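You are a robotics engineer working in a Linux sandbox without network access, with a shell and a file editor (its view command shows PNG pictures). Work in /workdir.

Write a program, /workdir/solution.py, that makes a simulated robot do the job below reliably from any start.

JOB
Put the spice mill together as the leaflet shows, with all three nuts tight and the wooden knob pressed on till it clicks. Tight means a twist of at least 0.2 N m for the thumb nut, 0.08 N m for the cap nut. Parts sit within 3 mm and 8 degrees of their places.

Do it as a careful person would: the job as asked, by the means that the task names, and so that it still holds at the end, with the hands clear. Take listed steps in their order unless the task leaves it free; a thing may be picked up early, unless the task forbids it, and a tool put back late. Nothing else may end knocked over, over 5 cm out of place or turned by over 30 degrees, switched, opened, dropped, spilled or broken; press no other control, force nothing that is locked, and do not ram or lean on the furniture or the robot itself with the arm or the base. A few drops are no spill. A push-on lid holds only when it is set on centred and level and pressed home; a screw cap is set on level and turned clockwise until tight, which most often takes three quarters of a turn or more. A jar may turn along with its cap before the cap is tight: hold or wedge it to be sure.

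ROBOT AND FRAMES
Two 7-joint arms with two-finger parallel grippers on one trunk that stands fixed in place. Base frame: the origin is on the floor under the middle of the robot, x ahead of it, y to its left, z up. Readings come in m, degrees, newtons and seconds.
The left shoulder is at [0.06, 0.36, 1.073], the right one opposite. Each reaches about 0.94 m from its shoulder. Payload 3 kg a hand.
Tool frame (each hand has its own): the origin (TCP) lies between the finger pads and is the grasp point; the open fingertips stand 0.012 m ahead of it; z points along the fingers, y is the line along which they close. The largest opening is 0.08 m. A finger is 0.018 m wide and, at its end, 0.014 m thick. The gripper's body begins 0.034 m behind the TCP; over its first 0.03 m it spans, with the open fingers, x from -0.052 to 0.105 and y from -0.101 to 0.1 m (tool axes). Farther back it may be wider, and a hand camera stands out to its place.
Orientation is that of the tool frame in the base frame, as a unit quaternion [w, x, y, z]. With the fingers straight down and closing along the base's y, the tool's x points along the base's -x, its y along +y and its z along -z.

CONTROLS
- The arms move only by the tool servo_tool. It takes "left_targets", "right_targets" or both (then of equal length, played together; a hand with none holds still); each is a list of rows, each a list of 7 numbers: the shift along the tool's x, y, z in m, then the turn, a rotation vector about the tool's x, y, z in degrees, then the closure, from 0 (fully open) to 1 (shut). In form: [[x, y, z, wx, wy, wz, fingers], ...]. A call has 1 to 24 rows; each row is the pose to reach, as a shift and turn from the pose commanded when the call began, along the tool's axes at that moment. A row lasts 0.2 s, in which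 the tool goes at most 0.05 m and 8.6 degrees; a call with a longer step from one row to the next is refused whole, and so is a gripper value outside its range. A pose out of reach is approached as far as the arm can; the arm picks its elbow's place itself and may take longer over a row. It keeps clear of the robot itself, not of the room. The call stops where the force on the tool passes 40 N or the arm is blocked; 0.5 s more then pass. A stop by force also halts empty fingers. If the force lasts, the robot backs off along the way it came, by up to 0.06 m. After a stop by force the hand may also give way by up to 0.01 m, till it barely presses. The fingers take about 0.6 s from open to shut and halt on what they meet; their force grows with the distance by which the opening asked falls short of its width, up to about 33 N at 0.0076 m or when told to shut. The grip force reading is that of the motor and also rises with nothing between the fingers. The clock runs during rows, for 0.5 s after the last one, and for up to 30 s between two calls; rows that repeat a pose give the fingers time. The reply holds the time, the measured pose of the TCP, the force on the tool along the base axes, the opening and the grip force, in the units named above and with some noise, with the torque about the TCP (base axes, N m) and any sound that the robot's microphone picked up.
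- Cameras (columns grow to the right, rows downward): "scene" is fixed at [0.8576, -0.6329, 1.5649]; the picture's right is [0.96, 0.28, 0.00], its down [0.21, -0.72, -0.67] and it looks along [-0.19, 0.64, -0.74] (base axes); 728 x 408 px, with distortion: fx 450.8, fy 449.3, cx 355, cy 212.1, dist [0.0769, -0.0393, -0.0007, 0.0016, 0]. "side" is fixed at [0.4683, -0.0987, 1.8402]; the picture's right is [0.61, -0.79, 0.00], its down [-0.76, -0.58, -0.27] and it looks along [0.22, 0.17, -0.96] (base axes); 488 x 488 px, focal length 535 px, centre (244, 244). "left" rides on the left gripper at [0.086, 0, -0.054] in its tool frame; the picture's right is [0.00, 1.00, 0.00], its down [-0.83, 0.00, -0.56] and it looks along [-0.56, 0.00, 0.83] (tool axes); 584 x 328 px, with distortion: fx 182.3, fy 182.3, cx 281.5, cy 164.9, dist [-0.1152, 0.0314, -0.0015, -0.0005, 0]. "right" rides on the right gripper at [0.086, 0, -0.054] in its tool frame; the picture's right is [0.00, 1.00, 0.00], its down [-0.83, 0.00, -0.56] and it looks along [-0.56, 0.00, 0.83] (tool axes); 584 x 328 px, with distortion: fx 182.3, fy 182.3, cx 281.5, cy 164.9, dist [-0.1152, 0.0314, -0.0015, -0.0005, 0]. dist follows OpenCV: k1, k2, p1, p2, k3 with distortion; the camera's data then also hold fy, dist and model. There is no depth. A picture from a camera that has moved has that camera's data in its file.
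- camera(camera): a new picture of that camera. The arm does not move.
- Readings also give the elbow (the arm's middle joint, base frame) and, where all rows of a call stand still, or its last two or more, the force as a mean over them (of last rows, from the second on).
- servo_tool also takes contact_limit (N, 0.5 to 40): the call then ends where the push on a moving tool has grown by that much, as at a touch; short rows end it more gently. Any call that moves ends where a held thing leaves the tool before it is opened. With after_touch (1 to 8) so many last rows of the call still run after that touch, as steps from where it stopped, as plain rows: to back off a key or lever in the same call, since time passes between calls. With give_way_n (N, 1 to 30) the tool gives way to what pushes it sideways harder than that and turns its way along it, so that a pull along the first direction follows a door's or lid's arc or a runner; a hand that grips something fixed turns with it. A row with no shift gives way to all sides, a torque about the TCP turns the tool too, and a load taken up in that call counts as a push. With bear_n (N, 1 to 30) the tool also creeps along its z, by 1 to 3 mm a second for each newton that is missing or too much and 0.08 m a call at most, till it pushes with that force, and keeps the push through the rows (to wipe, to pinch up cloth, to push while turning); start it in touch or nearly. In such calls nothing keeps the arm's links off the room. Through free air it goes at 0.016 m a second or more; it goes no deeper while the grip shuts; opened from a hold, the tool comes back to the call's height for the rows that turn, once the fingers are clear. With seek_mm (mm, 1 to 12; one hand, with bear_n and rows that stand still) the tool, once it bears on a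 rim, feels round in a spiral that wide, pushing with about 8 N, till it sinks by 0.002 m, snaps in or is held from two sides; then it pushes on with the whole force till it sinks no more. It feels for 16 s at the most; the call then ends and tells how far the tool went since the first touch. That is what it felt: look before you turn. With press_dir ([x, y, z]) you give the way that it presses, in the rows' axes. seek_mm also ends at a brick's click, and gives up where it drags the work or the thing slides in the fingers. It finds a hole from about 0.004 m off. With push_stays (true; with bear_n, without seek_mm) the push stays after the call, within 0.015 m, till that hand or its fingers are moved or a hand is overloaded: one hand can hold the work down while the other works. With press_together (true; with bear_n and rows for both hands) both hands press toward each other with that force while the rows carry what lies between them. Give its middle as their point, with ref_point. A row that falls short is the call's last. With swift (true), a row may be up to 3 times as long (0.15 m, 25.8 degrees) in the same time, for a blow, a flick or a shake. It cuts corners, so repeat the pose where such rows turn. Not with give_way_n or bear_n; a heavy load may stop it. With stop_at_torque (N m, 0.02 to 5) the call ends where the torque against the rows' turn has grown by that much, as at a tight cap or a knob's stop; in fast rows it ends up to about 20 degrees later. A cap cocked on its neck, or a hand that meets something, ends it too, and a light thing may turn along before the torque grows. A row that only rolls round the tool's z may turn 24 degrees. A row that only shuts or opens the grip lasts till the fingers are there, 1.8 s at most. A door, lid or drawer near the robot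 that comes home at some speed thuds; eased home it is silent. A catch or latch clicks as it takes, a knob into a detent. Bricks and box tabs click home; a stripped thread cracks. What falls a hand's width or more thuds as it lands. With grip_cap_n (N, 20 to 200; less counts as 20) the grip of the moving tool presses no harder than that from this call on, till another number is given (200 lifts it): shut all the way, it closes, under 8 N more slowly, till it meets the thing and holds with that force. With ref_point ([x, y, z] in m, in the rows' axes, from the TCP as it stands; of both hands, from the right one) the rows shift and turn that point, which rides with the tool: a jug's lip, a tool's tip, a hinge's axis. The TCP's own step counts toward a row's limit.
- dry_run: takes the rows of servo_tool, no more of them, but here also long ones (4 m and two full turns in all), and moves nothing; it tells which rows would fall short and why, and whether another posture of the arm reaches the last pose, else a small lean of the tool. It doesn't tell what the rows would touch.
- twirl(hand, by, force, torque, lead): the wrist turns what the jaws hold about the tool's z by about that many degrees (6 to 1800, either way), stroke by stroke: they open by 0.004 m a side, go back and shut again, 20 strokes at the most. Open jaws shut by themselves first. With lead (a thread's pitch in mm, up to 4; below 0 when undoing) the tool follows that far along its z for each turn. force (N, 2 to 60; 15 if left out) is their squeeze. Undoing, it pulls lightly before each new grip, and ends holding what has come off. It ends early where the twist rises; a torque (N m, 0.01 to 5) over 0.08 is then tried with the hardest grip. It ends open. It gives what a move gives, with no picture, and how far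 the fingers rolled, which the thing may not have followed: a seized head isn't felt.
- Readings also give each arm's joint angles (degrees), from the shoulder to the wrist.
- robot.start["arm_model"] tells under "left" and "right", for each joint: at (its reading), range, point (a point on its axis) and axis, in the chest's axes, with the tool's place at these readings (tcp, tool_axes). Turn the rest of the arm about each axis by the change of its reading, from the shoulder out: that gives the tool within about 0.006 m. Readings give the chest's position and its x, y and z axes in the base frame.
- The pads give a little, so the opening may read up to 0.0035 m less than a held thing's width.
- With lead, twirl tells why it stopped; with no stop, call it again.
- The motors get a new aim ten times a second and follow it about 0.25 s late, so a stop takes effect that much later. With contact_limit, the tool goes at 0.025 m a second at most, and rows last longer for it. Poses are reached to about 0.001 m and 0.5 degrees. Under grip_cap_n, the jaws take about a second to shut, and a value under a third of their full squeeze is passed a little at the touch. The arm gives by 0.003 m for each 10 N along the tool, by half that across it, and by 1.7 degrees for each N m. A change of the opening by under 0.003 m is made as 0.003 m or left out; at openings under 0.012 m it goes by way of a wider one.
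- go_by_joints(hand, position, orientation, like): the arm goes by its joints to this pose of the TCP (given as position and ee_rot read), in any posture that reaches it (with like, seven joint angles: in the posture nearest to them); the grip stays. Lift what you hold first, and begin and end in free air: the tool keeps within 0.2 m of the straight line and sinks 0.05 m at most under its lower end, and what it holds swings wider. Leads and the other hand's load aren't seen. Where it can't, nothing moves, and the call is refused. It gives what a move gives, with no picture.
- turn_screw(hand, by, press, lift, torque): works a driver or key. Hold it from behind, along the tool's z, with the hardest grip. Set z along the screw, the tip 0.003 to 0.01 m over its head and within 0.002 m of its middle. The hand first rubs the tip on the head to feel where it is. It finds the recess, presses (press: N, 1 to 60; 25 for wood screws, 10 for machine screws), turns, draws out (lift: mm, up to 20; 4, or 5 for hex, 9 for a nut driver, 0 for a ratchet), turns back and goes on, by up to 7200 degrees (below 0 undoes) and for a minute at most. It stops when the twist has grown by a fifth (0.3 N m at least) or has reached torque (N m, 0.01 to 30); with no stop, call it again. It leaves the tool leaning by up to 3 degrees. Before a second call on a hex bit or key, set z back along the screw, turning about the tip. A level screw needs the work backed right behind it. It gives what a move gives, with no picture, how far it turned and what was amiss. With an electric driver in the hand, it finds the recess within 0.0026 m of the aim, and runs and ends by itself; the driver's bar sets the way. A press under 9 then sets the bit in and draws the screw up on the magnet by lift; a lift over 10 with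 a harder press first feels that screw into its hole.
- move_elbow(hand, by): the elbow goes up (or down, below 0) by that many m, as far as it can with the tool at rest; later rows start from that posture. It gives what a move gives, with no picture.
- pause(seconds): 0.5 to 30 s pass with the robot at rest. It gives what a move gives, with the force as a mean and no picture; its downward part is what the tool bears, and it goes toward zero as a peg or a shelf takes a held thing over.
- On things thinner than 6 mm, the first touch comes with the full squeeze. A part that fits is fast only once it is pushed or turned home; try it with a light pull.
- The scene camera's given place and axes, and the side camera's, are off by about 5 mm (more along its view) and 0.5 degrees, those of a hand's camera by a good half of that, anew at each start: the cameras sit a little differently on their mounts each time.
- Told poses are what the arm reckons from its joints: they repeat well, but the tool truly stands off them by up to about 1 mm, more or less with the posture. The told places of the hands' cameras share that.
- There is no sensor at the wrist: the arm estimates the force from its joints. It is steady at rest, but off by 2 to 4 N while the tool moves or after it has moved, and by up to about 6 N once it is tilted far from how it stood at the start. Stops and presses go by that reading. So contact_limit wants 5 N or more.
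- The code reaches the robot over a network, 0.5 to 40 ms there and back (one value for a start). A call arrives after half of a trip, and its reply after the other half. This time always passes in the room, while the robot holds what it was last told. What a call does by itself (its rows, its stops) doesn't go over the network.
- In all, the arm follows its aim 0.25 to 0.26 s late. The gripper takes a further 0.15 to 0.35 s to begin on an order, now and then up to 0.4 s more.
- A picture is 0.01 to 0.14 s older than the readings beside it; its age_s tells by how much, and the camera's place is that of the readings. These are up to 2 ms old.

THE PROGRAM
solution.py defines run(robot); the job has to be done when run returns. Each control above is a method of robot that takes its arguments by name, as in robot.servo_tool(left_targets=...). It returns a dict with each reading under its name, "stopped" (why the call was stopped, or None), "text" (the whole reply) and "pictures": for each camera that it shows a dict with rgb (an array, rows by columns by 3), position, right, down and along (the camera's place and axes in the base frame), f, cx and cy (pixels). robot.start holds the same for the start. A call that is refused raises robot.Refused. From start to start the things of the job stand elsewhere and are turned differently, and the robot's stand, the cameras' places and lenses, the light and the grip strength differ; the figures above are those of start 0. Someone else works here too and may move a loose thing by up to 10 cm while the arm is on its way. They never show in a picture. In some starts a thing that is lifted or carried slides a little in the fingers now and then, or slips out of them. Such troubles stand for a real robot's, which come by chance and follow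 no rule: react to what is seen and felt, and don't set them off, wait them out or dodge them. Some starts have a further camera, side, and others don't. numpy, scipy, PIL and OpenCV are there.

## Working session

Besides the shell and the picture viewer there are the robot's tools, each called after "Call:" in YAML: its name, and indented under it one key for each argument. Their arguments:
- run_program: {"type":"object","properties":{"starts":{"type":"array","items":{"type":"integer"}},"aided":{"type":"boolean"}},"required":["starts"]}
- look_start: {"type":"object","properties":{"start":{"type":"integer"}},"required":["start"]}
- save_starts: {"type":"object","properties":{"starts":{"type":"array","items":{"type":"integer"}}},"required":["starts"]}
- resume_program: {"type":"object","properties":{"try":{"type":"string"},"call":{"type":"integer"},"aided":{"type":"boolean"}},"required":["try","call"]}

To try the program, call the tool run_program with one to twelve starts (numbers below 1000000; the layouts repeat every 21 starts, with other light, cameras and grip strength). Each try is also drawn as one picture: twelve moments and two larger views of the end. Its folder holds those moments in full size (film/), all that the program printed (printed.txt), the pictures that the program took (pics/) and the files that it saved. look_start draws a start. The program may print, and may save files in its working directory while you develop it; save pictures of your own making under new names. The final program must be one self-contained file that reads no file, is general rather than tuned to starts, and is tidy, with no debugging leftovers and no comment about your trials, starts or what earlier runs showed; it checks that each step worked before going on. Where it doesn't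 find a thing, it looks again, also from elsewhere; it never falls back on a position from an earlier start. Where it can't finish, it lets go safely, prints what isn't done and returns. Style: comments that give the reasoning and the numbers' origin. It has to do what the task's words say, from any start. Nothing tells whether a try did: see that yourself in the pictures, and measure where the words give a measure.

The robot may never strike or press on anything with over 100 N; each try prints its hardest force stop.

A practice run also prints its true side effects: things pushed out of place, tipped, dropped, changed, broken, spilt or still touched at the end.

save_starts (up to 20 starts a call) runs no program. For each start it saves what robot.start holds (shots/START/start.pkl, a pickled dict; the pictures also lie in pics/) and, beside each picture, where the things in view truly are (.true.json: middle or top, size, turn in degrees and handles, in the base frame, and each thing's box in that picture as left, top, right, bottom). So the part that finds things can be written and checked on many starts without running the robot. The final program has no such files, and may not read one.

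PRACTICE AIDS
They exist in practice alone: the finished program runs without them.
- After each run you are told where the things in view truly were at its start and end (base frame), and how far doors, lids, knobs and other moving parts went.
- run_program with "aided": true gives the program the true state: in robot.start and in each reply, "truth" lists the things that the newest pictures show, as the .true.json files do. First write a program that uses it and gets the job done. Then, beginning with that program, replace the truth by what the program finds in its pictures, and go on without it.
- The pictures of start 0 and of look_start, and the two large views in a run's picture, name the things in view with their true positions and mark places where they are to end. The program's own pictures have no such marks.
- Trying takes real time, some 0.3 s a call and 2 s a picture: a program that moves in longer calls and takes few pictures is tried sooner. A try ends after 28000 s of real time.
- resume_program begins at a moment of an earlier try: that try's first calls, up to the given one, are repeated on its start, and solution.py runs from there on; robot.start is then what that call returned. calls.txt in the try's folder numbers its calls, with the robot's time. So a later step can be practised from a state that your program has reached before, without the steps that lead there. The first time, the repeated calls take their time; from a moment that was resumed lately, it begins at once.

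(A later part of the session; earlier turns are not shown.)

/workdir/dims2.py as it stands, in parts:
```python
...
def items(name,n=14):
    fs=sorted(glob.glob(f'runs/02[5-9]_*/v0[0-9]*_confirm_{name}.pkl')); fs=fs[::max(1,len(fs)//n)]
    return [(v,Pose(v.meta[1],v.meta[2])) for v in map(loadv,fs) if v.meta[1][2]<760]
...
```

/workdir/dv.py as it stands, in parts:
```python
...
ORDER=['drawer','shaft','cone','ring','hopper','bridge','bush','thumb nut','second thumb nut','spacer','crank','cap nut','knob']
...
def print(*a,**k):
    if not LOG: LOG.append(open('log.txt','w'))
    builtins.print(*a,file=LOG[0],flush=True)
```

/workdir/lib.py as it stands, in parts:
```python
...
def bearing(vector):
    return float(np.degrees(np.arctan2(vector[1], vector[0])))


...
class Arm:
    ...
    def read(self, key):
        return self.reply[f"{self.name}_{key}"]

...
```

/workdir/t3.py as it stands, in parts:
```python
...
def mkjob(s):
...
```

```bash
cd /workdir && cat src/i_hands.py
```

```text
class Hands(Eyes):
    """Taking parts up and setting them down."""

    keep_clear = np.zeros((0, 3))  # points where nothing may be set down

    def takes(self, part, holds, *ignoring):
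        return grips(self.arms, part, part.pose, self.cloud(part, *ignoring), holds)

    def within_grasp(self, part, *ignoring):
        return bool(self.takes(part, [*part.holds, *part.spare_holds, *fallen_holds(part, part.pose)], *ignoring))

    def feasible(self, options, pose):
        """The first of the plans in options, for a part at pose, that the arm's joints allow."""
        for plan in options[:40:4]:
            if all(plan.arm.posture(place @ plan.grip) is not None for place in (pose, plan.goal)):
                return plan
        return None

    def free_spots(self, part, keep_clear):
        """Places on the table where part can be set down with room round it, the best first."""
        spots = np.array([(x, y, TABLE) for x in range(630, 800, 20) for y in range(-320, 381, 20)], float)
        spots = spots[self.ground.find_simplex(spots[:, :2]) >= 0]
        size = np.linalg.norm((part.shape.high - part.shape.low)[:2 + part.tipped])
        free = cKDTree(np.vstack([self.cloud(part), keep_clear])[:, :2]).query(spots[:, :2])[0] - size / 2
        merit = np.minimum(free, 50) - 0.05 * np.linalg.norm(spots - part.pose.p, axis=1)
        chosen = []
        for index in np.argsort(-merit):
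            if free[index] > 5 and all(flat(spots[index] - spot) > 50 for spot in chosen):
                chosen.append(spots[index])
        return chosen

    def staging(self, part, keep_clear, seat, way):
        """A plan that sets part down at a free spot, if seat is given at one from which it can be brought there."""
        cloud, takes = self.cloud(part), self.takes(part, [*part.holds, *part.spare_holds])
        middle = (part.shape.low + part.shape.high) / 2 * [1, 1, 0]
        spins = sorted(range(0, part.period, 20), key=lambda spin: abs(wrap(spin, part.period)))
        for spot in self.free_spots(part, keep_clear) if takes and part.shape is not SHAFT else ():
            options = []
            for spin in spins if part.period > 90 else [0]:
                goal = Pose.upright(spot, part.pose.yaw + spin) @ Pose(-middle)
                first = plans(part, takes, goal, cloud)
                if first:
                    second = plans(part, grips(self.arms, part, goal, cloud, part.holds), seat, cloud, way) if seat else []
                    if second or not seat:
                        options.append((first[0].cost + (second[0].cost if seat else 0), first, second, goal))
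            for _, first, second, goal in sorted(options, key=lambda option: option[0])[:3]:
                plan = self.feasible(first, part.pose)
                if plan and (not seat or self.feasible(second, goal)):
                    return plan
        return None

    def turnings(self, part, pose, cloud):
        """The turns about the line of a pinch that take a fallen part from pose to one of its rests, the best first:
        a cost, the rest, the arm, the hold, and how the part stands when it is let go."""
        found = []
        for ((arm, hold), costs), rest in itertools.product(grips(self.arms, part, pose, cloud, fallen_holds(part, pose)).items(), part.rests):
            ups = np.array([rest.R[2] @ turn(Z, spin) * sign for spin in range(0, 360, part.period) for sign in (1, -1)[:1 + part.reversible]])
            nearness, tilt = max(((ups @ hold.tool.R @ pointing(0, tilt)[2]).max(), tilt) for tilt in range(-30, 53, 2))
            amiss = np.degrees(np.arccos(min(nearness, 1)))
            place = Pose(R=pointing(0, tilt)) @ hold.tool.inverse()
            place = place.shifted(-place(part.shape.middle) * [1, 1, 0] - Z * place(part.shape.points)[:, 2].min())
            # Where the fingers would meet the table first, the part is let go a few millimetres over it.
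            lift = max(0, 2 - headroom((place @ hold.tool).shifted(Z * TABLE), hand_boxes(hold.width)))
            if amiss < (35 if rest.lean > 12 else 21) and lift < 9:
                cost = costs[0] + 20 * ((rest.lean > 12) + (rest.lean > 135)) + rest.lean / 8 + amiss / 3 + lift
                found.append((cost, rest, arm, hold, place.shifted(Z * lift)))
        return sorted(found, key=lambda turning: turning[0])

    def righting(self, part, keep_clear):
        """A plan that turns a fallen part toward upright. The hand tilts through 82 degrees at most, so what lies upside
        down is first laid on its side, and that in such a place and way that the next hold can be taken."""
        def promising(plan, rest):
            lying = Pose.upright([*plan.goal(part.shape.middle)[:2], TABLE], bearing(plan.goal.R[:, 2]) - bearing(rest.R[:, 2])) @ rest
            return (rest.lean < 12 or grips(self.arms, part, lying, cloud, part.holds)
                    or any(after.lean < 12 for _, after, *_ in self.turnings(part, lying, cloud)))

        cloud, spots, options = self.cloud(part), self.free_spots(part, keep_clear)[:6], []
        for cost, rest, arm, hold, place in self.turnings(part, part.pose, cloud)[:6]:
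            for rank, goal in ((rank, Pose.upright(spot, yaw) @ place) for rank, spot in enumerate(spots) for yaw in range(0, 360, 30)):
                options.append((Plan(cost + rank / 2 + effort(arm, goal @ hold.tool, hold.width + 6, cloud), arm, hold.tool, hold.width, goal), rest))
        options = sorted((option for option in options if option[0].cost < np.inf), key=lambda option: option[0].cost)
        hopeful = (plan for plan, rest in options[:60:2] if promising(plan, rest) and self.feasible([plan], part.pose))
        return next(hopeful, None) or self.feasible([plan for plan, _ in options], part.pose)

    def pick(self, part, plan):
        """Grasp part as plan says and lift it. False if it stands elsewhere than was thought, so that it needs a new plan."""
        arm, thought = plan.arm, part.pose
        arm.fingers(opening_for(plan.width))
        taking, placing = part.pose @ plan.grip, plan.goal @ plan.grip
        way = approach(part.pose, taking)
        self.travel(arm, taking.shifted(way * 48), taking, placing.shifted(Z * part.entry), placing)
        self.confirm(arm, part, 8)
        if flat(part.pose.p - thought.p) > 4 or part.pose.angle_to(thought) > 8:
            return False
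        for height in (22, 0):
            if not arm.move((part.pose @ plan.grip).shifted(way * height), step=5, contact_limit=7):
                raise Mishap(f"the fingers did not get down to the {part.name}")
            self.confirm(arm, part, 1.5)
        arm.settle(part.pose @ plan.grip)
        arm.fingers(0)
        self.note("grasped", arm, plan.width)
        if arm.width < 1.5 or abs(arm.width - plan.width) > (5 if part.tipped else 2.5):
            raise Mishap(f"the fingers did not get the {part.name}")
        if not self.over_seat(part):
            part.taken_from = part.pose
        # The pads have drawn the part to their middle.
        held = arm.pose.inverse() @ part.pose
        arm.load, arm.held, arm.girth = part, held.shifted(Y * (plan.grip.inverse().p[1] - held.p[1])), arm.width
        part.pose, part.astray = None, False
        if not arm.move(arm.pose.shifted(Z * 25), step=5, contact_limit=10):
            raise Mishap(f"the {part.name} was held up or lost")
        return True

    def lower(self, arm, tool, beyond=2.5):
        """Go down to tool until something bears the part; returns how far over tool that was."""
        for _ in range(4):
            before = arm.pose.p[2]
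            arm.move(tool.shifted(-Z * beyond), step=4, contact_limit=6)
            if arm.lost or arm.short:
                raise Mishap(f"the {arm.load.name} was lost, or the arm fell short")
            # The force reading wanders by a few newtons, so a stop counts only if the hand then gets no farther.
            if arm.pose.p[2] < tool.p[2] + 1 or arm.pose.p[2] > before - 0.6:
                break
        return arm.pose.p[2] - tool.p[2]

    def release(self, arm, way=Z, by=50):
        """Open the jaws a little and draw the hand away."""
        part, arm.load = arm.load, None
        part.pose = arm.pose @ arm.held
        arm.fingers(arm.width + 6)
        if not arm.withdraw(way * by):
            raise Mishap(f"the hand caught on something as it left the {part.name}")

    def set_down(self, arm, goal):
        """Let the held part go on the table, at goal."""
        part, tool = arm.load, goal @ arm.held.inverse()
        self.travel(arm, tool.shifted(Z * 30), tool)
        self.lower(arm, tool, 1.0)
        self.release(arm)
        part.pose = part.pose.shifted(Z * (goal.p[2] - part.pose.p[2]))

    def set_aside(self, part, keep_clear, seat=None, way=Z):
        """Move part to a free spot, away from the points of keep_clear. If it has fallen over, turn it toward upright."""
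        for _ in range(4):
            tipped = part.tipped
            plan = self.staging(part, keep_clear, seat, way) or (self.righting(part, keep_clear) if tipped else None)
            self.note("plan", part, plan)
            if plan is None:
                break
            if self.pick(part, plan):
                self.set_down(plan.arm, plan.goal)
                if tipped:
                    self.examine(part, part.pose(part.shape.middle))
                else:
                    part.pose = Pose.upright(part.pose.p, part.pose.yaw)
                return
        raise Mishap(f"the {part.name} could not be moved")

    def clear_way(self, swept, *but):
        """Set aside the loose parts that stand within 4 mm of the points of swept."""
        tree = cKDTree(swept)
        for part in self.loose(*but, self.parts["shaft"]):
            if tree.query(part.pose(part.shape.skin))[0].min() < 4:
                self.set_aside(part, swept)

    def rake(self, bar):
        """The bridge can be pinched only from the side or from above, where the arm's reach is short.
        Fingers that point outward reach farther: they go down behind it and draw it nearer."""
        out = bar.pose.R[:, 1] * np.sign(bar.pose.R[0, 1])
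        fixed = self.cloud(*self.loose())
        pull = next((d for d in range(10, 150, 10) if grips(self.arms, bar, bar.pose.shifted(-out * d), fixed, bar.holds)), 140) + 10
        skin = bar.pose(BRIDGE.skin)
        self.clear_way(np.vstack([skin - out * d for d in range(0, pull + 22, 4)]), bar)
        cloud, options = self.cloud(bar), []
        for arm, tilt, along in itertools.product(self.arms, (25, 35, 45), (0, -12, 12)):
            # The fingertips' lowest corners run 2 mm over the table, and their backs meet the bar's upper edge.
            sin, cos = np.sin(np.radians(tilt)), np.cos(np.radians(tilt))
            touch = Pose(bar.pose(X * along) + out * (13 + 8 * sin / cos + 9 * cos - 12 * sin) + Z * (2 + 9 * sin + 12 * cos), pointing(bearing(out), tilt))
            cost = max(effort(arm, touch.shifted(out * d), 60, cloud) for d in (8, -pull / 2, -pull))
            options.append((cost + tilt / 20 + abs(along) / 10, arm, bar.pose.inverse() @ touch))
        cost, arm, touch = min(options, key=lambda option: option[0])
        self.note("rake", arm, pull, cost)
        if cost == np.inf:
            raise Mishap("the bridge is out of reach")
        arm.fingers(60)
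        self.travel(arm, (bar.pose @ touch).shifted(out * 8 + Z * 45))
        self.confirm(arm, bar, 8)
        touch = bar.pose @ touch
        done = arm.move(touch.shifted(out * 8), touch.shifted(-out * pull), step=5, contact_limit=10)
        bar.pose = bar.pose.shifted(out * min(0, (arm.pose.p - touch.p) @ out))
        arm.move(arm.pose.shifted(out * 4), arm.pose.shifted(out * 4 + Z * 45))
        if not done:
            raise Mishap("the bridge could not be drawn nearer")
        self.confirm(arm, bar, 8)

    def make_room(self, part):
        """Move the neighbour that keeps the hand from part, or draw part nearer."""
        neighbours = sorted(self.loose(part, self.parts["shaft"]), key=lambda other: flat(other.pose.p - part.pose.p))[:3]
        for group in (*itertools.combinations(neighbours, 1), *itertools.combinations(neighbours, 2)):
            if self.within_grasp(part, *group):
                around = np.vstack([part.pose(part.shape.skin[::5]) + heading(way) * 45 for way in range(0, 360, 45)])
                return [self.set_aside(other, np.vstack([around, self.keep_clear])) for other in group]
        if part.shape is not BRIDGE:
            raise Mishap(f"no hand can get at the {part.name}")
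        self.rake(part)

    def fetch(self, part, seat, way=Z):
        """Get part into a hand, held so that it can go to seat; returns the plan."""
        for _ in range(12):
            if part.pose is None:
                raise Mishap(f"the {part.name} was not found")
            # The shaft can't stand by itself, so if it has fallen it goes straight from the table to its seat.
            takes = self.takes(part, fallen_holds(part, part.pose) if part.shape is SHAFT and part.tipped else [] if part.tipped else part.holds)
            plan = self.feasible(plans(part, takes, seat, self.cloud(part), way), part.pose)
            self.note("plan", part, plan)
            if plan:
                if self.pick(part, plan):
                    return plan
            elif self.within_grasp(part) and (part.tipped or part.shape is not SHAFT):
                self.set_aside(part, self.keep_clear, seat, way)
            else:
                self.make_room(part)
        raise Mishap(f"the {part.name} could not be taken")
```

```bash
cd /workdir && cat src/j_job.py; cat t3.py; cat ed.py lg.sh ms.sh
```

```text
def spiral(step, rings):
    """Offsets round a point, nearest first."""
    return [heading(360 * (k + 0.5 * ring) / (6 * ring)) * step * ring for ring in range(1, rings + 1) for k in range(6 * ring)]


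class Job(Hands):
    """The steps of the leaflet."""

    def draw_case(self):
        """Nuts are turned by the upright left hand, which reaches 795 mm from its shoulder. While a stud stands farther off,
        slide the case nearer by the wall beside the drawer's slot: pulled higher up, it would tip."""
        def reach(shift):
            hovers = self.case.pose([[STUDS[0], 0, 216], [STUDS[1], 0, 216], [0, 0, 248]])
            return max(stretch(self.arms[0].shoulder, Pose(point + shift, pointing(0))) for point in hovers)

        for _ in range(3):
            if reach(0) < 714:
                return
            case, holder = self.case.pose, cKDTree(self.cloud(self.case, *self.loose()))
            plate, front, out = case(CASE.skin[CASE.skin[:, 2] < 30]), case @ Pose([0, -52, 14]), -case.R[:, 1]
            shifts = (heading(way) * by for by in range(6, 130, 3) for way in (160, 170, 150, 180, 190, 200))
            shift = next((shift for shift in shifts if reach(shift) < 709 and holder.query(plate + shift)[0].min() > 5), None)
            if shift is None:
                break
            self.clear_way(np.vstack([*(plate + shift * share for share in (0.3, 0.6, 1, 1.3)),
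                                      *(front.shifted(shift * share + out * 110)(DRAWER.skin) for share in (0, 1))]))
            # At these tilts the fingers get so far into the slot, under its upper edge.
            pinch = [Pose([x, depth - 52, 30.7], pointing(90, tilt)) for x in (-45.4, 45.4) for tilt, depth in ((55, 8), (50, 6), (45, 3))]
            cloud = self.cloud(self.case)
            _, arm, grip = min(((max(effort(arm, (case @ grip).shifted(by), 56, cloud, out) for by in (0, shift)), arm, grip)
                                for arm in self.arms for grip in pinch if gap(grip, hand_boxes(56)[8:], CASE.skin) > 4), key=lambda option: option[0])
            self.note("draw", arm, shift, _, grip)
            arm.fingers(56)
            self.travel(arm, (case @ grip).shifted(out * 45 + Z * 20), case @ grip, (case @ grip).shifted(shift + out * 45))
            self.see_case(arm.look())
            grip = self.case.pose @ grip
            if arm.move(grip.shifted(out * 30), grip, step=5, contact_limit=7):
                # The case takes about 14 N to slide, and lags by the arm's give.
                arm.fingers(0)
                arm.move(grip.shifted(shift + 5 * unit(shift)), step=3, contact_limit=35)
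                arm.fingers(56)
                self.note("drawn", arm, shift, arm.pose.p - grip.p)
                self.move_case(self.case.pose.shifted((arm.pose.p - grip.p) * [1, 1, 0] - 2 * unit(shift)))
            arm.withdraw(out * 30)
            arm.withdraw(out * 15 + Z * 20)
            self.see_case(self.overlook(arm, 60), 12)
        if reach(0) >= 714:
            raise Mishap("the case stands too far off")

    def feel_in(self, arm, goal):
        """Lower the held part to goal. Where it catches, try again a little to the side or, if it is keyed, turned."""
        part = arm.load
        tool = goal.shifted(Z * part.short) @ arm.held.inverse()
        lift = 13 if part.shape is KNOB else 2  # the crank's end springs back up
        over, lowest, trials = part.entry + 2 - part.short - lift, np.inf, [(np.zeros(3), 0)]
        for _ in range(45):
            offset, spin = trials.pop(0)
            aim = tool.turned(Z, spin, goal.p).shifted(offset)
            arm.settle(aim.shifted(Z * (over + lift)), 0.5)
            over = self.lower(arm, aim)
            self.note("insert", arm, part, over + part.short, offset, spin)
            if over < 0.6 * (part.ledge - part.short):
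                return
            if over < lowest - 3:
                # The fits leave half a millimetre all round, which steps of 0.9 mm can't miss.
                keyed = part.shape in (CONE, CRANK) and over + part.short < part.ledge + 6
                lowest, trials = over, [(offset, spin + by) for by in (10, -10, 20, -20, 30) if keyed] + [(offset + by, spin) for by in spiral(0.9, 3)]
            arm.move(arm.pose.shifted(Z * lift))
            if not trials:
                break
        raise Mishap(f"the {part.name} does not go onto its place")

    def mount(self, part):
        """Bring part down the shaft, a stud or the crank's pin to its seat."""
        if part.seated:
            return
        goal = self.case.pose @ self.seat_of(part)
        if part.shape is CRANK:
            goal = min((goal.turned(Z, spin) for spin in (0, -60, 60)), key=lambda goal: self.fence(goal)[0])
        plan = self.fetch(part, goal.shifted(Z * part.short))
        arm = plan.arm
        tool = plan.goal @ arm.held.inverse()
        self.travel(arm, tool.shifted(Z * (part.entry + 8 - part.short)), tool)
        view = self.sight(arm)
        if part.shape is KNOB:
            self.arms[0].heard = self.arms[1].heard = ""
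            self.see_crank(view, 5, [(KNOB, arm.pose @ arm.held)])
        # Of all the turns at which the part fits, take the nearest to how it is held.
        seat = self.case.pose @ self.seat_of(part)
        spin = (arm.pose @ arm.held).yaw - seat.yaw
        self.feel_in(arm, seat.turned(Z, spin - wrap(spin, 60 if part.shape is CRANK else part.period)))
        self.release(arm)
        self.inspect(arm, part, 0.45)
        if not part.seated:
            raise Mishap(f"the {part.name} is not down on its place")
        if part.shape is CONE:
            self.parts["shaft"].pose = Pose.upright(self.parts["shaft"].pose.p, part.pose.yaw)

    def slide_in(self, drawer):
        """Slide the drawer most of the way into its slot."""
        def tool(across, out, up, tip=0):
            return self.case.pose @ drawer.seat.shifted([across, -out, up]).turned(X, tip) @ arm.held.inverse()

        if drawer.seated:
            return
        case = self.case.pose
        self.keep_clear = np.vstack([(case @ drawer.seat.shifted(-Y * out))(DRAWER.skin) for out in (120, 92, 52)])
        self.clear_way(self.keep_clear, drawer)
        arm = self.fetch(drawer, case @ drawer.seat.shifted(-Y * 14), -case.R[:, 1]).arm
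        self.keep_clear = np.zeros((0, 3))
        self.travel(arm, tool(0, 90, 12), tool(0, 90, 0), tool(0, 0, 0))
        self.sight(arm)
        # The slot is hardly 1.5 mm higher than the drawer, so its far end, tipped down by a degree, rides in on the base plate.
        for across, up in ((0, 0), (0.9, 0), (-0.9, 0), (0, -1), (0, 1), (1.8, 0), (-1.8, 0), (1, -1), (-1, -1), (1, 1), (-1, 1), (0, 2), (0, -2)):
            arm.settle(tool(across, 86, up + 0.8, -1), 0.5)
            entered = arm.move(tool(across, 72, up + 0.8, -1), step=2.5, contact_limit=6)
            self.note("slide", arm, drawer, entered, across, up)
            if arm.lost:
                raise Mishap("the drawer was lost")
            # The fingers stand 10 mm ahead of the drawer's front panel, so they let go 14 mm out.
            for _ in range(3 * entered):
                if arm.move(tool(across, 14, up + 0.2), step=4, contact_limit=7):
                    break
            self.note("slid", arm, drawer, (self.case.pose @ drawer.seat).inverse()((arm.pose @ arm.held).p))
            if flat(arm.pose.p - tool(across, 14, 0).p) < 20:
                drawer.seated = True
                return self.release(arm, -case.R[:, 1], 40)
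        arm.move(tool(0, 90, 2), step=4, contact_limit=10)
        raise Mishap("the drawer does not go into its slot")

    def push_home(self, drawer):
        """Push the drawer's front panel, on both sides of its knob, until the case stops it."""
        into, touch = self.case.pose.R[:, 1], drawer.seat @ Pose([0, -25.5, 36], pointing(90, 45))
        arm = min(self.arms, key=lambda arm: strain(arm, self.case.pose @ touch) + 5 * (arm not in self.working))
        arm.fingers(36)
        self.travel(arm, (self.case.pose @ touch).shifted(-into * 50), self.case.pose @ touch)
        self.see_case(arm.look())
        home = self.case.pose @ touch
        for _ in range(3):
            arm.move(home.shifted(into * 3), step=3, contact_limit=6)
            out = (home.p - arm.pose.p) @ into
            self.note("pushed", arm, drawer, out)
            arm.move(arm.pose.shifted(-into * 8))
            if out < 1.5:
                break
        drawer.pose = (self.case.pose @ drawer.seat).shifted(-into * max(out, 0))
        arm.withdraw(-into * 20)
        if out > 2.5:
            raise Mishap("the drawer is not home")

    def over_nut(self, nut, toward, alone=True):
        """Bring the upright left hand's open fingers round nut, with the camera toward that bearing."""
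        arm = self.arms[0]
        arm.fingers(36)
        tool = Pose(nut.pose([0, 0, 17]), pointing(toward))
        (self.travel if alone else self.go)(arm, tool.shifted(Z * 43), tool)
        self.see_case(arm.look())
        self.confirm(arm, nut, 2.5)
        tool = Pose(nut.pose([0, 0, 17]), tool.R)
        if not arm.move(tool, step=5, contact_limit=7):
            raise Mishap(f"the fingers did not get round the {nut.name}")
        arm.settle(tool, 0.4)
        return arm

    def run_down(self, arm, nut, least, stroke):
        """Turn nut down its thread, 6 turns of 1 mm, until the twist has twice in a row passed least (N m)."""
        upright, stops, begun = arm.pose.R, 0, nut.turned
        while stops < 2 or nut.turned < 1800:
            if stops > 3 or nut.turned > max(begun, 2160) + 2400:
                raise Mishap(f"the {nut.name} does not come tight")
            # A third more than least is asked, and a tenth more if the grip or the crank's hexagon won't bear that.
            # While the nut runs freely a light squeeze does, which drags the mill about less.
            arm.reply = self.robot.twirl(hand=arm.name, by=float(np.clip(2050 - nut.turned, 90, stroke)), lead=1.0,
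                                         force=15 if nut.turned < 2000 else 60, torque=least * (1.35 if nut.turned < 3300 else 1.1))
            self.note("twirl", arm, nut.turned)
            stops = stops + 1 if "torque asked" in str(arm.reply["stopped"]) else 0
            nut.turned += max(arm.reply.get("fingers rolled", 0), 10)
            nut.pose = Pose([*nut.pose.p[:2], TABLE + nut.seat.p[2] + max(6 - nut.turned / 360, 0)])
            arm.move(Pose(nut.pose([0, 0, 17]), upright), contact_limit=10)
        arm.withdraw(Z * 45)

    def tighten_thumb_nut(self, nut):
        self.run_down(self.over_nut(nut, bearing(nut.pose.p - self.arms[0].shoulder) + 130), nut, 0.2, 900)

    def fence(self, crank):
        """The cost and the pose of the right hand round the end of a crank at that pose. Its wrist bends best
        at 45 degrees to the line from its shoulder, and up to 24 degrees off the crank its fingertips clear the bar."""
        shoulder = self.arms[1].shoulder
        poses = {skew: Pose.upright(crank([85, 0, -2]), crank.yaw + skew) @ Pose(X * 5, pointing(0, -55)) for skew in range(-24, 25, 4)}
        return min(((abs(wrap(pose.yaw - bearing(shoulder - crank.p) - 45)) / 5 + abs(skew) / 10 + max(stretch(shoulder, pose) - 690, 0), pose)
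                    for skew, pose in poses.items()), key=lambda option: option[0])

    def tighten_cap_nut(self, cap):
        """The shaft would turn along with the cap nut, so the right hand has the crank's end between its fingers.
        It comes from the side and low: until the cap nut is down, that end hangs by up to 19 mm."""
        right, crank = self.arms[1], self.parts["crank"]
        right.fingers(70)
        self.see_crank(self.see_case(self.overlook(right, crank.seat.p[2])), 20)
        fence = self.fence(crank.pose)[1]
        out = heading(fence.yaw)
        self.travel(right, fence.shifted(out * 25 + Z * 40), fence)
        if not right.move(fence, step=5, contact_limit=7):
            raise Mishap("the fingers did not get round the crank")
        right.fingers(26)
        self.note("fenced", right)
        self.working = list(self.arms)
        # Strokes of a quarter turn keep the two hands' cameras apart.
        self.run_down(self.over_nut(cap, fence.yaw + 225, alone=False), cap, 0.08, 90)
        right.fingers(50)
        right.withdraw(out * 40)

    def aim(self, crank):
        """Carry the crank's end, by its pin or its knob, round until it points along the bridge, as on the leaflet."""
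        def grasped(hold, by=0.0):
            return crank.pose.turned(Z, by) @ hold.tool

        knob = self.parts["knob"]
        self.see_crank(self.see_case(self.overlook(self.working[0], crank.seat.p[2])), 20)
        by, cloud = wrap(self.case.pose.yaw - crank.pose.yaw), self.cloud(crank, knob)
        width, height = (25.8, 41) if knob.seated else (5.9, 27)
        holds = [hold for toward in ALL_ROUND for hold in pinches(width, (85, 0, height), (35, 25), [0], toward)]
        cost, arm, hold = min(((hold.cost + max(effort(arm, grasped(hold, angle), width + 16, cloud) for angle in (0, by / 2, by)), arm, hold)
                               for arm in self.arms for hold in holds), key=lambda option: option[0])
        self.note("aim", arm, by, cost)
        if cost == np.inf:
            raise Mishap("no hand can get at the crank")
        for tolerance in (1.3, 1.3, 2, 4):  # 1.3 degrees are 2 mm at the knob
            arm.fingers(width + 16)
            self.travel(arm, grasped(hold).shifted(Z * 35), grasped(hold), grasped(hold, by))
            self.see_crank(self.see_case(arm.look()), 5)
            by = wrap(self.case.pose.yaw - crank.pose.yaw)
            self.note("aim", by)
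            if abs(by) < tolerance:
                return
            if not arm.move(grasped(hold), step=5, contact_limit=7):
                raise Mishap("the fingers did not get round the crank's end")
            arm.fingers(0)
            # The shaft lags by the 10 degrees of slack in the crank's hexagon; going past the mark and back lines it up too.
            stops = [0, by - 10, by + 10, by] if abs(by) > 6 else [0, by]
            arm.play([grasped(hold, angle) for a, b in zip(stops, stops[1:]) for angle in np.linspace(a, b, int(abs(b - a) / 3) + 2)[1:]], contact_limit=15)
            arm.settle(grasped(hold, by), 0.4)
            self.turn_crank(crank.pose.turned(Z, wrap(arm.winding(arm.pose) - arm.winding(grasped(hold)))))
            self.note("aimed", arm)
            arm.fingers(width + 16)
            arm.withdraw(Z * 35)
        raise Mishap("the crank does not stay where it is turned")

    def press(self, knob):
        """Press on the knob's top with the shut fingertips until it clicks; in a grip it would slide first."""
        crank, arm = self.parts["crank"], self.arms[1]
        arm.fingers(0)
        self.see_crank(self.see_case(self.overlook(arm, knob.seat.p[2])), 20)
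        # The tilted fingertips' lowest edge lies along the crank, because the knob's top leans out by 6 mm as the crank gives.
        R, outward = pointing(crank.pose.yaw + 90, 25), crank.pose.R[:, 0]
        touch = Pose(knob.pose([0, 0, 38]) - R @ [-9, 0, 12], R)
        self.travel(arm, touch.shifted(Z * 15), touch)
        arm.move(touch.shifted(Z * 2), step=5, contact_limit=7)
        way = [touch.shifted(outward * min(depth / 2, 6) - Z * depth) for depth in range(0, 34, 2)]
        for force in (22, 30, 34):
            if not any("snap" in each.heard for each in self.arms):
                arm.play(way, contact_limit=force)
                self.note("press", arm, arm.pose.p - touch.p)
                arm.move(way[6], touch.shifted(Z * 2), step=3)
        arm.withdraw(Z * 30)
        if not any("snap" in each.heard for each in self.arms):
            raise Mishap("the knob did not click")

    def let_go(self):
        """Put back what is held, take note of what was lost, and lift the open hands."""
        for arm in list(self.working):
            arm.reply = self.robot.pause(seconds=0.5)
            part = arm.load
            if part and not arm.lost:
                if part.shape is SHAFT and part.taken_from.lean < 12:
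                    self.travel(arm, part.taken_from.shifted(Z * 28) @ arm.held.inverse())
                    self.feel_in(arm, part.taken_from)
                    self.release(arm)
                else:
                    self.set_down(arm, part.taken_from)
                part.astray = True
                continue
            if part:
                arm.load, part.pose, part.astray = None, arm.pose @ arm.held, True
                if not self.over_seat(part):
                    part.pose = None
            arm.fingers(arm.width + 8)
            if arm.pose.p[2] < 1000:
                arm.withdraw(Z * 45)

    def attempt(self, step, *things):
        """Do a step. After a mishap, look the table over anew and try again."""
        for self.setbacks in range(8):
            try:
                if self.setbacks:
                    self.let_go()
                if self.setbacks or self.ground is None:
                    self.survey()
                step(*things)
                return True
            except (Mishap, self.robot.Refused, ValueError) as mishap:
                self.note("mishap", mishap)
                print(f"setback: {mishap}")
        return False

    def steps(self):
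        """What is to be done, in the leaflet's order: a description, a method and its arguments."""
        part = self.parts
        yield "bring the case within reach", self.draw_case
        yield "slide the drawer in", self.slide_in, part["drawer"]
        yield "push the drawer home", self.push_home, part["drawer"]
        for name in ("shaft", "cone", "ring", "hopper", "bridge", "bush", "thumb nut", "second thumb nut"):
            yield f"mount the {name}", self.mount, part[name]
        for name in ("second thumb nut", "thumb nut"):
            yield f"tighten the {name}", self.tighten_thumb_nut, part[name]
        for name in ("spacer", "crank", "cap nut"):
            yield f"mount the {name}", self.mount, part[name]
        yield "tighten the cap nut", self.tighten_cap_nut, part["cap nut"]
        yield "turn the crank along the bridge", self.aim, part["crank"]
        yield "set the knob on", self.mount, part["knob"]
        yield "press the knob home", self.press, part["knob"]
        yield "check the crank's turn", self.aim, part["crank"]

    def finish(self):
        """Leave with empty hands, clear of the table."""
        for _ in range(3):
            try:
                self.let_go()
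                return [self.park(arm) for arm in list(self.working)]
            except (Mishap, self.robot.Refused) as mishap:
                print(f"setback: {mishap}")


def run(robot):
    job = Job(robot)
    steps = list(job.steps())
    while steps and job.attempt(*steps[0][1:]):
        job.note("done", steps[0])
        steps.pop(0)
    job.finish()
    print("not done: " + "; ".join(step[0] for step in steps) if steps else "the spice mill is put together")
# offline: is there a plan for each part in each layout?
exec(open('lib.py').read()); exec(open('dv.py').read()); del print
import types,glob,sys
def mkjob(s):
    d=pickle.load(open(f'shots/{s}/start.pkl','rb')); rb=types.SimpleNamespace(start=d); job=Job(rb)
    T=truth(*[{'truth':(lambda j:j if isinstance(j,list) else j.get('things') or j.get('truth'))(json.load(open(f)))} for f in glob.glob(f'shots/{s}/pics/*.true.json')])
    for n,p in job.parts.items():
        if n in T: p.pose=Pose.upright([*T[n].p[:2],TABLE+7*(n=='shaft')],T[n].yaw)
    job.parts['leaflet'].pose=T.get('leaflet',Pose.upright([1008,40,740],-87))@Pose([0,-96.5,0],turn(X,-30)); job.parts['leaflet'].pose.p[2]=TABLE
    if job.parts['holder'].pose is None and 'shaft' in T: job.parts['holder'].pose=Pose.upright([*T['shaft'].p[:2],TABLE],T['shaft'].yaw)
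    job.ground=Delaunay(job.cloud(job.parts['leaflet'])[::20,:2]); job.note=lambda *a:None
    return job,T
def fake(job,out):
    def pick(part,plan): plan.arm.load=part; plan.arm.held=plan.grip.inverse(); job.last=plan; part.taken_from=part.pose; part.pose=None; return True
    def set_down(arm,goal): p=arm.load; p.pose=goal; arm.load=None; out.append(f'({p.name} aside {job.last.cost:.0f} lean {goal.lean:.0f})')
    def rake(bar): bar.pose=bar.pose.shifted(-X*50); out.append('(rake)')
    def examine(part,near):
        P=part.pose; best=max(((rest,k) for rest in part.rests for k in range(0,360,part.period)),key=lambda o:max((o[0].R[2]@turn(Z,o[1])*s)@P.R[2] for s in (1,-1)[:1+part.reversible]))[0]
        yaw=P.yaw if best.lean<5 else bearing(P.R[:,2])-bearing(best.R[:,2]) if best.lean<175 else 0
        part.pose=Pose.upright([*near[:2],TABLE],yaw)@best
    job.pick,job.set_down,job.rake,job.examine=pick,set_down,rake,examine
if __name__=='__main__':
  for s in map(int,sys.argv[1:]):
    job,T=mkjob(s); out=[]; fake(job,out); t0=time.time()
    if s in (4,5,7,10,11,13,15,16,18,19): job.case.pose=job.case.pose.shifted([-20,5,0])
    for n in ORDER:
        p=job.parts[n]
        if p.pose is None: out.append(n+' unseen'); continue
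        goal=job.case.pose@job.seat_of(p)
        try: plan=job.fetch(p,goal.shifted(Z*p.short)) if n!='drawer' else job.fetch(p,job.case.pose@p.seat.shifted(-Y*14),-job.case.pose.R[:,1])
        except Mishap as e: out.append(f'!!!{e}'); p.pose=goal; p.seated=True; continue
        plan.arm.load=None; p.pose=goal; p.seated=True
        if plan.cost>9: out.append(f'{n} {plan.cost:.0f}')
    print(s,f'{time.time()-t0:.0f}s',' '.join(out),flush=True)
def sub(f,a,b,cnt=1):
    f='src/'+f if not f.startswith(('dv','y','src')) else f
    s=open(f).read(); assert a in s,(f,a); open(f,'w').write(s.replace(a,b,cnt))
def between(f,a,b,new):
    f='src/'+f if not f.startswith(('dv','y','src')) else f
    s=open(f).read(); i=s.index(a); j=s.index(b,i+1) if b else len(s); open(f,'w').write(s[:i]+new+s[j:])
#!/bin/bash
# compact log: lg.sh run [from-pattern]
sed -n "/${2:-.}/,\$p" runs/$1/log.txt | grep -v "^  case \|^setback\|^DONE\|unwound" | sed 's/the force on the tool changed by as much as was a/touch/; s/ Mz=[-0-9.]*//; s/ F=\[[^]]*\]//; s/  */ /g' | cut -c1-${3:-170}
#!/bin/bash
# ms.sh run [before] [after] [width]: the mishaps with context
./lg.sh $1 . ${4:-210} | grep -v "twirl\|confirm.*q 0.[6-9]\|found.*err [0-3]\.[0-9] \|^ *[~^]\|^ unwind" | sed 's/Mishap//; s/ yaw \([-0-9.]*\) lean 0.0/ y\1/g; s/; the commanded pose//' | grep -B${2:-4} -A${3:-4} "MISHAP"
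```

```bash
cd /workdir && ls runs | tail -30 && ./lg.sh 034_start45 . 200 | head -80
```

```text
028_start12
029_start12
029_start2
030_start12
030_start2
031_start0
031_start2
031_start4
031_start9
032_start4
033_start21
033_start24
033_start27
033_start28
033_start34
033_start37
033_start40
033_start41
034_start45
034_start47
034_start49
034_start52
034_start54
034_start55
034_start56
034_start57
034_start59
034_start60
034_start61
034_start62
#1 survey t=40 cpu=1 {}
 found case 0.65 [746.2 71.3 740. ] yaw 74.3 lean 0.0[err 3.5 179d tilt 0]
mount left [ 1.21 0.94 -3.26] [-0.14 0.13 -0.11] [742.3 69.9 740. ] yaw -104.7 lean 0.0 0.9
mount right [-1.77 1.43 4.24] [-0.24 0.41 -0.24] [743. 70.6 740. ] yaw -104.7 lean 0.0 0.91
 found hopper 0.78 [844. 392.5 740. ] yaw 0.0 lean 0.0[err 0.5 0d tilt 0]
 found holder 0.86 [857.3 214. 740. ] yaw 6.3 lean 0.0[err 0.7 0d tilt 0]
 found shaft 0.73 [857.3 213.7 747. ] yaw 6.3 lean 0.0[err 0.7 0d tilt 0]
 found drawer 0.73 [661.3 239.1 740. ] yaw -88.1 lean 0.0[err 0.7 -0d tilt 0]
 found bridge 0.92 [ 880.4 -143.8 740. ] yaw 91.5 lean 0.0[err 0.7 0d tilt 0]
 found crank 0.77 [673.1 -77.1 740. ] yaw -74.4 lean 0.0[err 0.9 -0d tilt 0]
 found spacer 0.90 [781.8 -82.9 740. ] yaw 0.0 lean 0.0[err 0.2 0d tilt 0]
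 found ring 0.66 [620.6 350.8 740. ] yaw -4.4 lean 0.0[err 0.9 1d tilt 0]
 found bush 0.81 [831.2 -63.4 740. ] yaw 0.0 lean 0.0[err 0.6 0d tilt 0]
 found thumb nut 0.81 [ 798.5 -244.6 740. ] yaw 0.0 lean 0.0[err 1.5 0d tilt 0]
 found second thumb nut 0.78 [ 740.6 -210.9 740. ] yaw 0.0 lean 0.0[err 0.4 0d tilt 0]
 found knob 0.83 [ 606.1 -108.9 740. ] yaw 0.0 lean 0.0[err 0.2 0d tilt 0]
 found cap nut 0.91 [ 782.4 -296.1 740. ] yaw 0.0 lean 0.0[err 1.1 0d tilt 0]
 found cone 0.76 [738.8 315.1 740. ] yaw 30.0 lean 0.0[err 0.2 -21d tilt 0]
 truth case [743. 70. 740.] tilt 0 | in case [0. 0. 0.] 0
plan drawer at [661.3 239.1 740. ] yaw -88.1 lean 0.0: right cost 2.5 tilt 45->45 wind 2->-15 goal [679.1 87.3 754. ] yaw -104.7 lean 0.0 t=99
 #21 confirm drawer moved [ 0.4 -0.1] 0.3 lean 0 q 0.67
 #22 confirm drawer moved [0.7 0.2] -0.4 lean 0 q 0.61
 #23 confirm drawer moved [-0.9 -0.3] 0.1 lean 0 q 0.67
 grasped t=128 p=[657.3 238.8 770.1] w=59.6 g=32.7 59
 #25 sight drawer moved [ 1.4 -0.2 0. ] -0.0 q 0.68 | slid [ 1.4 -0.2 0.1] q 0.68 w=59.6
 slide t=137 p=[618. 102.6 784.6] w=59.6 g=32.5 drawer True 0 0
 slid t=141 p=[673.7 88.9 784.2] w=59.6 g=33.2 drawer [ -0.62 -14.81 0.04]
 truth drawer [679. 88.2 754. ] tilt 0 | in case [ -1. -66.6 14. ] 0
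 pushed t=152 p=[669.7 90.1 788.9] w=35.6 g=0.1 drawer -1.2
 truth drawer [693. 84.2 754. ] tilt 0 | in case [ -0.8 -52. 14. ] 0
plan shaft at [857.3 214. 747. ] yaw 6.3 lean 0.0: left cost 0.7 tilt 35->35 wind 26->15 goal [743.5 70.7 800.5] yaw -4.7 lean 0.0 t=154
 #34 confirm shaft moved [ 0.1 -0.1] 0.0 lean 0 q 0.61
 #35 confirm shaft moved [-0.6 -0.5] 0.0 lean 0 q 0.75
 #36 confirm shaft moved [ 0.6 -0.2] 0.0 lean 0 q 0.68
 grasped t=177 p=[857.6 213.6 847.1] w=9.2 g=32.9 9.4
 #38 sight shaft moved [-0.3 0.4 0. ] 0.0 q 0.70 | slid [-0.1 0.4 0.1] q 0.68 w=9.2
 shaft yaw 26.94 0.69
 insert t=189 p=[743.1 70.5 900.4] w=9.2 g=33.3 touch shaft -0.19 [0. 0. 0.] 0
 #43 inspect shaft high -0.6 lean 0 q 0.76
 truth shaft [743. 70. 800.] tilt 0 | in case [ 0. 0. 60.] 13
plan cone at [738.8 315.1 740. ] yaw 30.0 lean 0.0: left cost 3.9 tilt 42->42 wind 55->-10 goal [742.3 70. 830. ] yaw -35.1 lean 0.0 t=196
 #46 confirm cone moved [-0.1 -1.9] 16.7 lean 0 q 0.84
plan cone at [738.7 313.2 740. ] yaw 46.7 lean 0.0: left cost 4.1 tilt 42->42 wind 72->-10 goal [742.3 70. 830. ] yaw -35.1 lean 0.0 t=201
 #48 confirm cone moved [0.4 0.3] -3.1 lean 0 q 0.76
 #49 confirm cone moved [ 0.3 -0.2] 0.0 lean 0 q 0.73
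 #50 confirm cone moved [-0. -0.2] 0.0 lean 0 q 0.66
 grasped t=210 p=[737.3 307.8 760.4] w=24.5 g=32.7 25.5
 #52 sight cone moved [ 0.4 -0.6 0. ] 1.7 q 0.86 | slid [ 0.4 -0.6 0. ] q 0.86 w=24.5
 insert t=227 p=[736.1 71.7 848.5] w=24.5 g=33.0 cone 4.11 [0. 0. 0.] 0
 #56 inspect cone high -0.7 lean 0 q 0.70
 truth cone [743. 70. 824.] tilt 0 | in case [ 0. 0. 84.] -44
plan ring at [620.6 350.8 740. ] yaw -4.4 lean 0.0: left cost 5.8 tilt 42->42 wind 86->-15 goal [742.3 69.5 824. ] yaw -104.8 lean 0.0 t=234
 #59 confirm ring moved [-0. -1.3] -1.1 lean 0 q 0.80
 #60 confirm ring moved [0.1 0.5] 0.0 lean 0 q 0.80
 #61 confirm ring moved [0.6 0.2] 0.0 lean 0 q 0.78
 grasped t=246 p=[620.8 344.7 766.3] w=44.6 g=33.7 44.6
 #63 sight ring moved [-0.8 -0.2 0. ] 0.0 q 0.84 | slid [-1.1 -0.1 -1.3] q 0.80 w=44.6
 insert t=265 p=[737.4 71. 850.4] w=44.6 g=33.0 touch ring 0.11 [0. 0. 0.] 0
 #67 inspect ring high -1.1 lean 0 q 0.94
 truth ring [742. 70. 824.] tilt 0 | in case [ 0.3 -1. 84. ] -120
plan hopper at [844. 392.5 740. ] yaw 0.0 lean 0.0: left cost 1.6 tilt 43->43 wind 60->35 goal [742.1 69.4 837. ] yaw -24.9 lean 0.0 t=271
 unwind t=273 p=[618.2 65.5 918.4] w=19.6 g=0.0 [84.7, 38.3, -63.2, 127.1, -50.5, -7.9, -86.4]
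 #72 confirm hopper moved [-0.1 -1.4] 0.0 lean 0 q 0.86
 #73 confirm hopper moved [0. 0.2] 0.0 lean 0 q 0.92
 #74 confirm hopper moved [ 0.4 -0.3] 0.0 lean 0 q 0.89
 grasped t=286 p=[810.9 410.2 778.6] w=4.1 g=32.7 4.0
 #76 sight hopper moved [0.3 1.1 0. ] 0.0 q 0.62 | slid [-0.8 2.3 2.6] q 0.80 w=4.1
 insert t=303 p=[719.5 101.2 875.2] w=4.1 g=32.8 hopper -0.45 [0. 0. 0.] 0
 #80 inspect hopper high 0.9 lean 0 q 0.93
 truth hopper [743. 70. 837.] tilt 0 | in case [ 0. 0. 97.] -28
plan bridge at [ 880.4 -143.8 740. ] yaw 91.5 lean 0.0: None
plan spacer at [781.8 -82.9 740. ] yaw 0.0 lean 0.0: right cost 1.9 tilt 25->25 wind 50->10 goal [630. 180. 740.] yaw -40.0 lean 0.0 t=309
 #84 confirm spacer moved [ 0.2 -0.2] 0.0 lean 0 q 0.95
 #85 confirm spacer moved [-0.2 0.3] 0.0 lean 0 q 0.95
 #86 confirm spacer moved [ 0.4 -0.1] 0.0 lean 0 q 0.94
 grasped t=328 p=[782.1 -83. 757.1] w=26.8 g=32.8 27.8
 rake t=316 p=[ 611.8 428.8 1090.4] w=10.3 g=0.1 50 inf
MISHAP Mishap('the bridge is out of reach') ['t=342 p=[629.5 179.5 806. ] w=32.8 g=0.1 ']
#90 survey t=377 cpu=59 {}
 found case 0.77 [742.6 70.2 740. ] yaw -104.7 lean 0.0[err 0.4 0d tilt 0]
```

```bash
cd /workdir && ./lg.sh 034_start47 . 200 | head -50
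```

```text
#1 survey t=40 cpu=1 {}
 found case 0.73 [753.6 57.2 740. ] yaw 118.1 lean 0.0[err 0.6 -180d tilt 0]
mount left [-1.4 -0.44 1.98] [-0.23 -0.21 -0.24] [753.5 56.5 740. ] yaw -61.7 lean 0.0 0.9
mount right [-1.38 1.31 -1.05] [0.08 0.49 0.1 ] [753. 56.5 740. ] yaw -61.8 lean 0.0 0.9
 found hopper 0.69 [923.1 300.7 740. ] yaw 0.0 lean 0.0[err 0.7 0d tilt 0]
 found holder 0.88 [819.6 205.6 740. ] yaw 5.8 lean 0.0[err 0.6 -0d tilt 0]
 found shaft 0.72 [819.6 205.4 747. ] yaw 5.8 lean 0.0[err 0.7 0d tilt 0]
 found drawer 0.75 [682.2 215.1 740. ] yaw -78.2 lean 0.0[err 0.4 -0d tilt 0]
 found bridge 0.85 [ 823.6 -136. 740. ] yaw 82.8 lean 0.0[err 1.1 -0d tilt 0]
 found crank 0.78 [588. -26.8 740. ] yaw -83.9 lean 0.0[err 0.8 0d tilt 0]
 found spacer 0.91 [ 760.9 -154.2 740. ] yaw 0.0 lean 0.0[err 0.2 0d tilt 0]
 found ring 0.70 [687. 362.2 740. ] yaw -4.9 lean 0.0[err 0.2 1d tilt 0]
 found bush 0.74 [698.3 -92.9 740. ] yaw 0.0 lean 0.0[err 0.9 0d tilt 0]
 found thumb nut 0.79 [ 779.2 -279.6 740. ] yaw 0.0 lean 0.0[err 0.7 0d tilt 0]
 found second thumb nut 0.73 [ 724.7 -216.6 740. ] yaw 0.0 lean 0.0[err 0.6 0d tilt 0]
 found knob 0.85 [ 660.8 -181.9 740. ] yaw 0.0 lean 0.0[err 0.9 0d tilt 0]
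 found cap nut 0.90 [ 726.6 -298.3 740. ] yaw 0.0 lean 0.0[err 0.5 0d tilt 0]
 found cone 0.82 [786.4 339.2 740. ] yaw 35.0 lean 0.0[err 0.4 13d tilt 0]
plan crank at [588. -26.8 740. ] yaw -83.9 lean 0.0: None
MISHAP Mishap('the crank could not be moved') ['t=95 p=[725.5 40.2 960.2] w=80.0 g=0.0 ']
#21 survey t=151 cpu=43 {}
 found case 0.81 [753.3 56.5 740. ] yaw -61.7 lean 0.0[err 0.6 0d tilt 0]
 found hopper 0.72 [923.3 300.8 740. ] yaw 0.0 lean 0.0[err 0.9 0d tilt 0]
 found holder 0.94 [819.7 205.9 740. ] yaw 6.0 lean 0.0[err 0.3 -0d tilt 0]
 found shaft 0.78 [819.9 205.5 747. ] yaw 5.8 lean 0.0[err 0.5 0d tilt 0]
 found drawer 0.75 [681.9 214.8 740. ] yaw -78.1 lean 0.0[err 0.8 -0d tilt 0]
 found bridge 0.87 [ 823.8 -136. 740. ] yaw 82.7 lean 0.0[err 1.1 -0d tilt 0]
 found crank 0.77 [587.9 -26.5 740. ] yaw -84.0 lean 0.0[err 0.8 -0d tilt 0]
 found spacer 0.92 [ 760.9 -154.1 740. ] yaw 0.0 lean 0.0[err 0.2 0d tilt 0]
 found ring 0.68 [687.1 362.4 740. ] yaw -4.4 lean 0.0[err 0.4 2d tilt 0]
 found bush 0.82 [698.1 -92.5 740. ] yaw 0.0 lean 0.0[err 0.5 0d tilt 0]
 found thumb nut 0.82 [ 779.3 -280. 740. ] yaw 0.0 lean 0.0[err 1.1 0d tilt 0]
 found second thumb nut 0.80 [ 724.8 -216.3 740. ] yaw 0.0 lean 0.0[err 0.3 0d tilt 0]
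 found knob 0.85 [ 660.9 -181.7 740. ] yaw 0.0 lean 0.0[err 0.7 0d tilt 0]
 found cap nut 0.90 [ 726.7 -298.4 740. ] yaw 0.0 lean 0.0[err 0.5 0d tilt 0]
 found cone 0.80 [786.7 339.8 740. ] yaw 46.4 lean 0.0[err 1.1 24d tilt 0]
plan crank at [587.9 -26.5 740. ] yaw -84.0 lean 0.0: None
MISHAP Mishap('the crank could not be moved') ['t=151 p=[780.3 450.1 975.1] w=80.0 g=0.1 ']
#39 survey t=193 cpu=48 {}
 found case 0.81 [753.2 56.5 740. ] yaw -61.8 lean 0.0[err 0.5 0d tilt 0]
 found hopper 0.69 [923.2 300.7 740. ] yaw 0.0 lean 0.0[err 0.8 0d tilt 0]
 found holder 0.94 [819.7 205.9 740. ] yaw 5.9 lean 0.0[err 0.3 -0d tilt 0]
 found shaft 0.79 [819.7 205.4 747. ] yaw 5.8 lean 0.0[err 0.7 0d tilt 0]
 found drawer 0.76 [682.3 214.7 740. ] yaw -78.1 lean 0.0[err 0.5 -0d tilt 0]
 found bridge 0.85 [ 823.6 -136.2 740. ] yaw 82.8 lean 0.0[err 1.3 -0d tilt 0]
 found crank 0.77 [587.9 -26.5 740. ] yaw -84.0 lean 0.0[err 0.8 -0d tilt 0]
 found spacer 0.90 [ 760.9 -154.2 740. ] yaw 0.0 lean 0.0[err 0.2 0d tilt 0]
 found ring 0.72 [686.9 362.5 740. ] yaw -5.8 lean 0.0[err 0.5 0d tilt 0]
 found bush 0.81 [698.2 -92.9 740. ] yaw 0.0 lean 0.0[err 0.9 0d tilt 0]
 found thumb nut 0.74 [ 779.3 -279.6 740. ] yaw 0.0 lean 0.0[err 0.7 0d tilt 0]
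```

```bash
cd /workdir && cat > t13.py <<'E'
exec(open('t3.py').read().split("if __name__")[0])
L={}
for s in range(21):
    job,T=mkjob(s)
    L[s]={n:(*P.p[:2].round(1),round(P.yaw,1)) for n,P in T.items()}
pickle.dump(L,open('layouts.pkl','wb'))
for n in ['case','holder','leaflet']+ORDER:
    a=np.array([L[s][n] for s in L if n in L[s]])
    print(n,len(a),a.min(0),a.max(0))
LF=pickle.load(open('leaflets.pkl','rb'))
for s,(p,R) in sorted(LF.items()): print(s,np.round(p),round(bearing(R[:,0])),L[s].get('leaflet'),L[s]['case'])
E
python t13.py
```

```text
case 21 [ 737.   34. -117.] [804.  96. -55.]
holder 16 [ 776.  184. -124.] [856. 254. -67.]Traceback (most recent call last):
  File "/workdir/t13.py", line 9, in <module>
    print(n,len(a),a.min(0),a.max(0))
                   ~~~~~^^^
    return umr_minimum(a, axis, None, out, keepdims, initial, where)
ValueError: zero-size array to reduction operation minimum which has no identity
```

```bash
cd /workdir && sed -i "s/for n in \['case','holder','leaflet'\]+ORDER:/for n in ['case','holder']+ORDER:/" t13.py && python t13.py; ls shots/0/pics; grep -h -o "[a-z ]*: was moved[^;]*\|moved .* by someone[^.]*" runs/*/printed.txt | head; ls runs/034_start45 | head -5; ls runs/034_start45 | grep -v "^v"
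```

```text
case 21 [ 737.   34. -117.] [804.  96. -55.]
holder 16 [ 776.  184. -124.] [856. 254. -67.]
drawer 21 [ 592.1  162.9 -120. ] [687.3 285.2 -75. ]
shaft 21 [ 776.  184. -124.] [868. 254. -64.]
cone 21 [ 648.  280. -117.] [850. 379. -55.]
ring 21 [ 599.  251. -125.] [771. 404. -61.]
hopper 21 [ 777.  300. -116.] [939. 404. -53.]
bridge 21 [ 817. -168. -109.] [ 881. -100.  -70.]
bush 21 [ 641. -108. -125.] [874.  56. -60.]
thumb nut 21 [ 710. -273. -115.] [ 807. -108.  -61.]
second thumb nut 21 [ 649. -341. -125.] [ 871. -211.  -62.]
spacer 21 [ 666. -181. -121.] [795. -34. -52.]
crank 21 [ 582.1 -113.1 -123. ] [716.   61.2 -61. ]
cap nut 21 [ 717. -317. -127.] [ 932. -214.  -55.]
knob 21 [ 578. -301. -127.] [ 783. -109.  -52.]
0 [917. -30. 740.] -84 None (np.float64(765.0), np.float64(87.0), -102.0)
2 [897.  62. 740.] -88 None (np.float64(784.0), np.float64(86.0), -116.0)
3 [910. 106. 740.] -89 None (np.float64(743.0), np.float64(70.0), -105.0)
4 [915.  30. 740.] -92 None (np.float64(781.0), np.float64(46.0), -77.0)
5 [892.   6. 740.] -86 None (np.float64(753.0), np.float64(57.0), -62.0)
6 [919.  12. 740.] -88 None (np.float64(777.0), np.float64(89.0), -90.0)
7 [928.  22. 740.] -89 None (np.float64(804.0), np.float64(91.0), -88.0)
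9 [901.  64. 740.] -88 None (np.float64(755.0), np.float64(69.0), -78.0)
10 [896.  58. 740.] -84 None (np.float64(785.0), np.float64(53.0), -77.0)
12 [921. 104. 740.] -88 None (np.float64(758.0), np.float64(96.0), -81.0)
13 [913. 144. 740.] -92 None (np.float64(792.0), np.float64(60.0), -117.0)
14 [908.  28. 740.] -89 None (np.float64(737.0), np.float64(49.0), -94.0)
15 [913.  28. 740.] -92 None (np.float64(779.0), np.float64(80.0), -55.0)
16 [915.  78. 740.] -94 None (np.float64(790.0), np.float64(61.0), -60.0)
17 [911.  74. 740.] -92 None (np.float64(792.0), np.float64(78.0), -104.0)
18 [900.  52. 740.] -92 None (np.float64(796.0), np.float64(84.0), -96.0)
19 [912.  44. 740.] -92 None (np.float64(793.0), np.float64(77.0), -60.0)
20 [899.  66. 740.] -88 None (np.float64(774.0), np.float64(83.0), -100.0)
000_left.json
000_left.png
000_left.true.json
000_right.json
000_right.png
000_right.true.json
000_scene.json
000_scene.png
000_scene.true.json
000_side.json
000_side.png
000_side.true.json
calls.txt
film
film.png
log.txt
pics
calls.txt
film
film.png
log.txt
pics
printed.txt
solution.py
```

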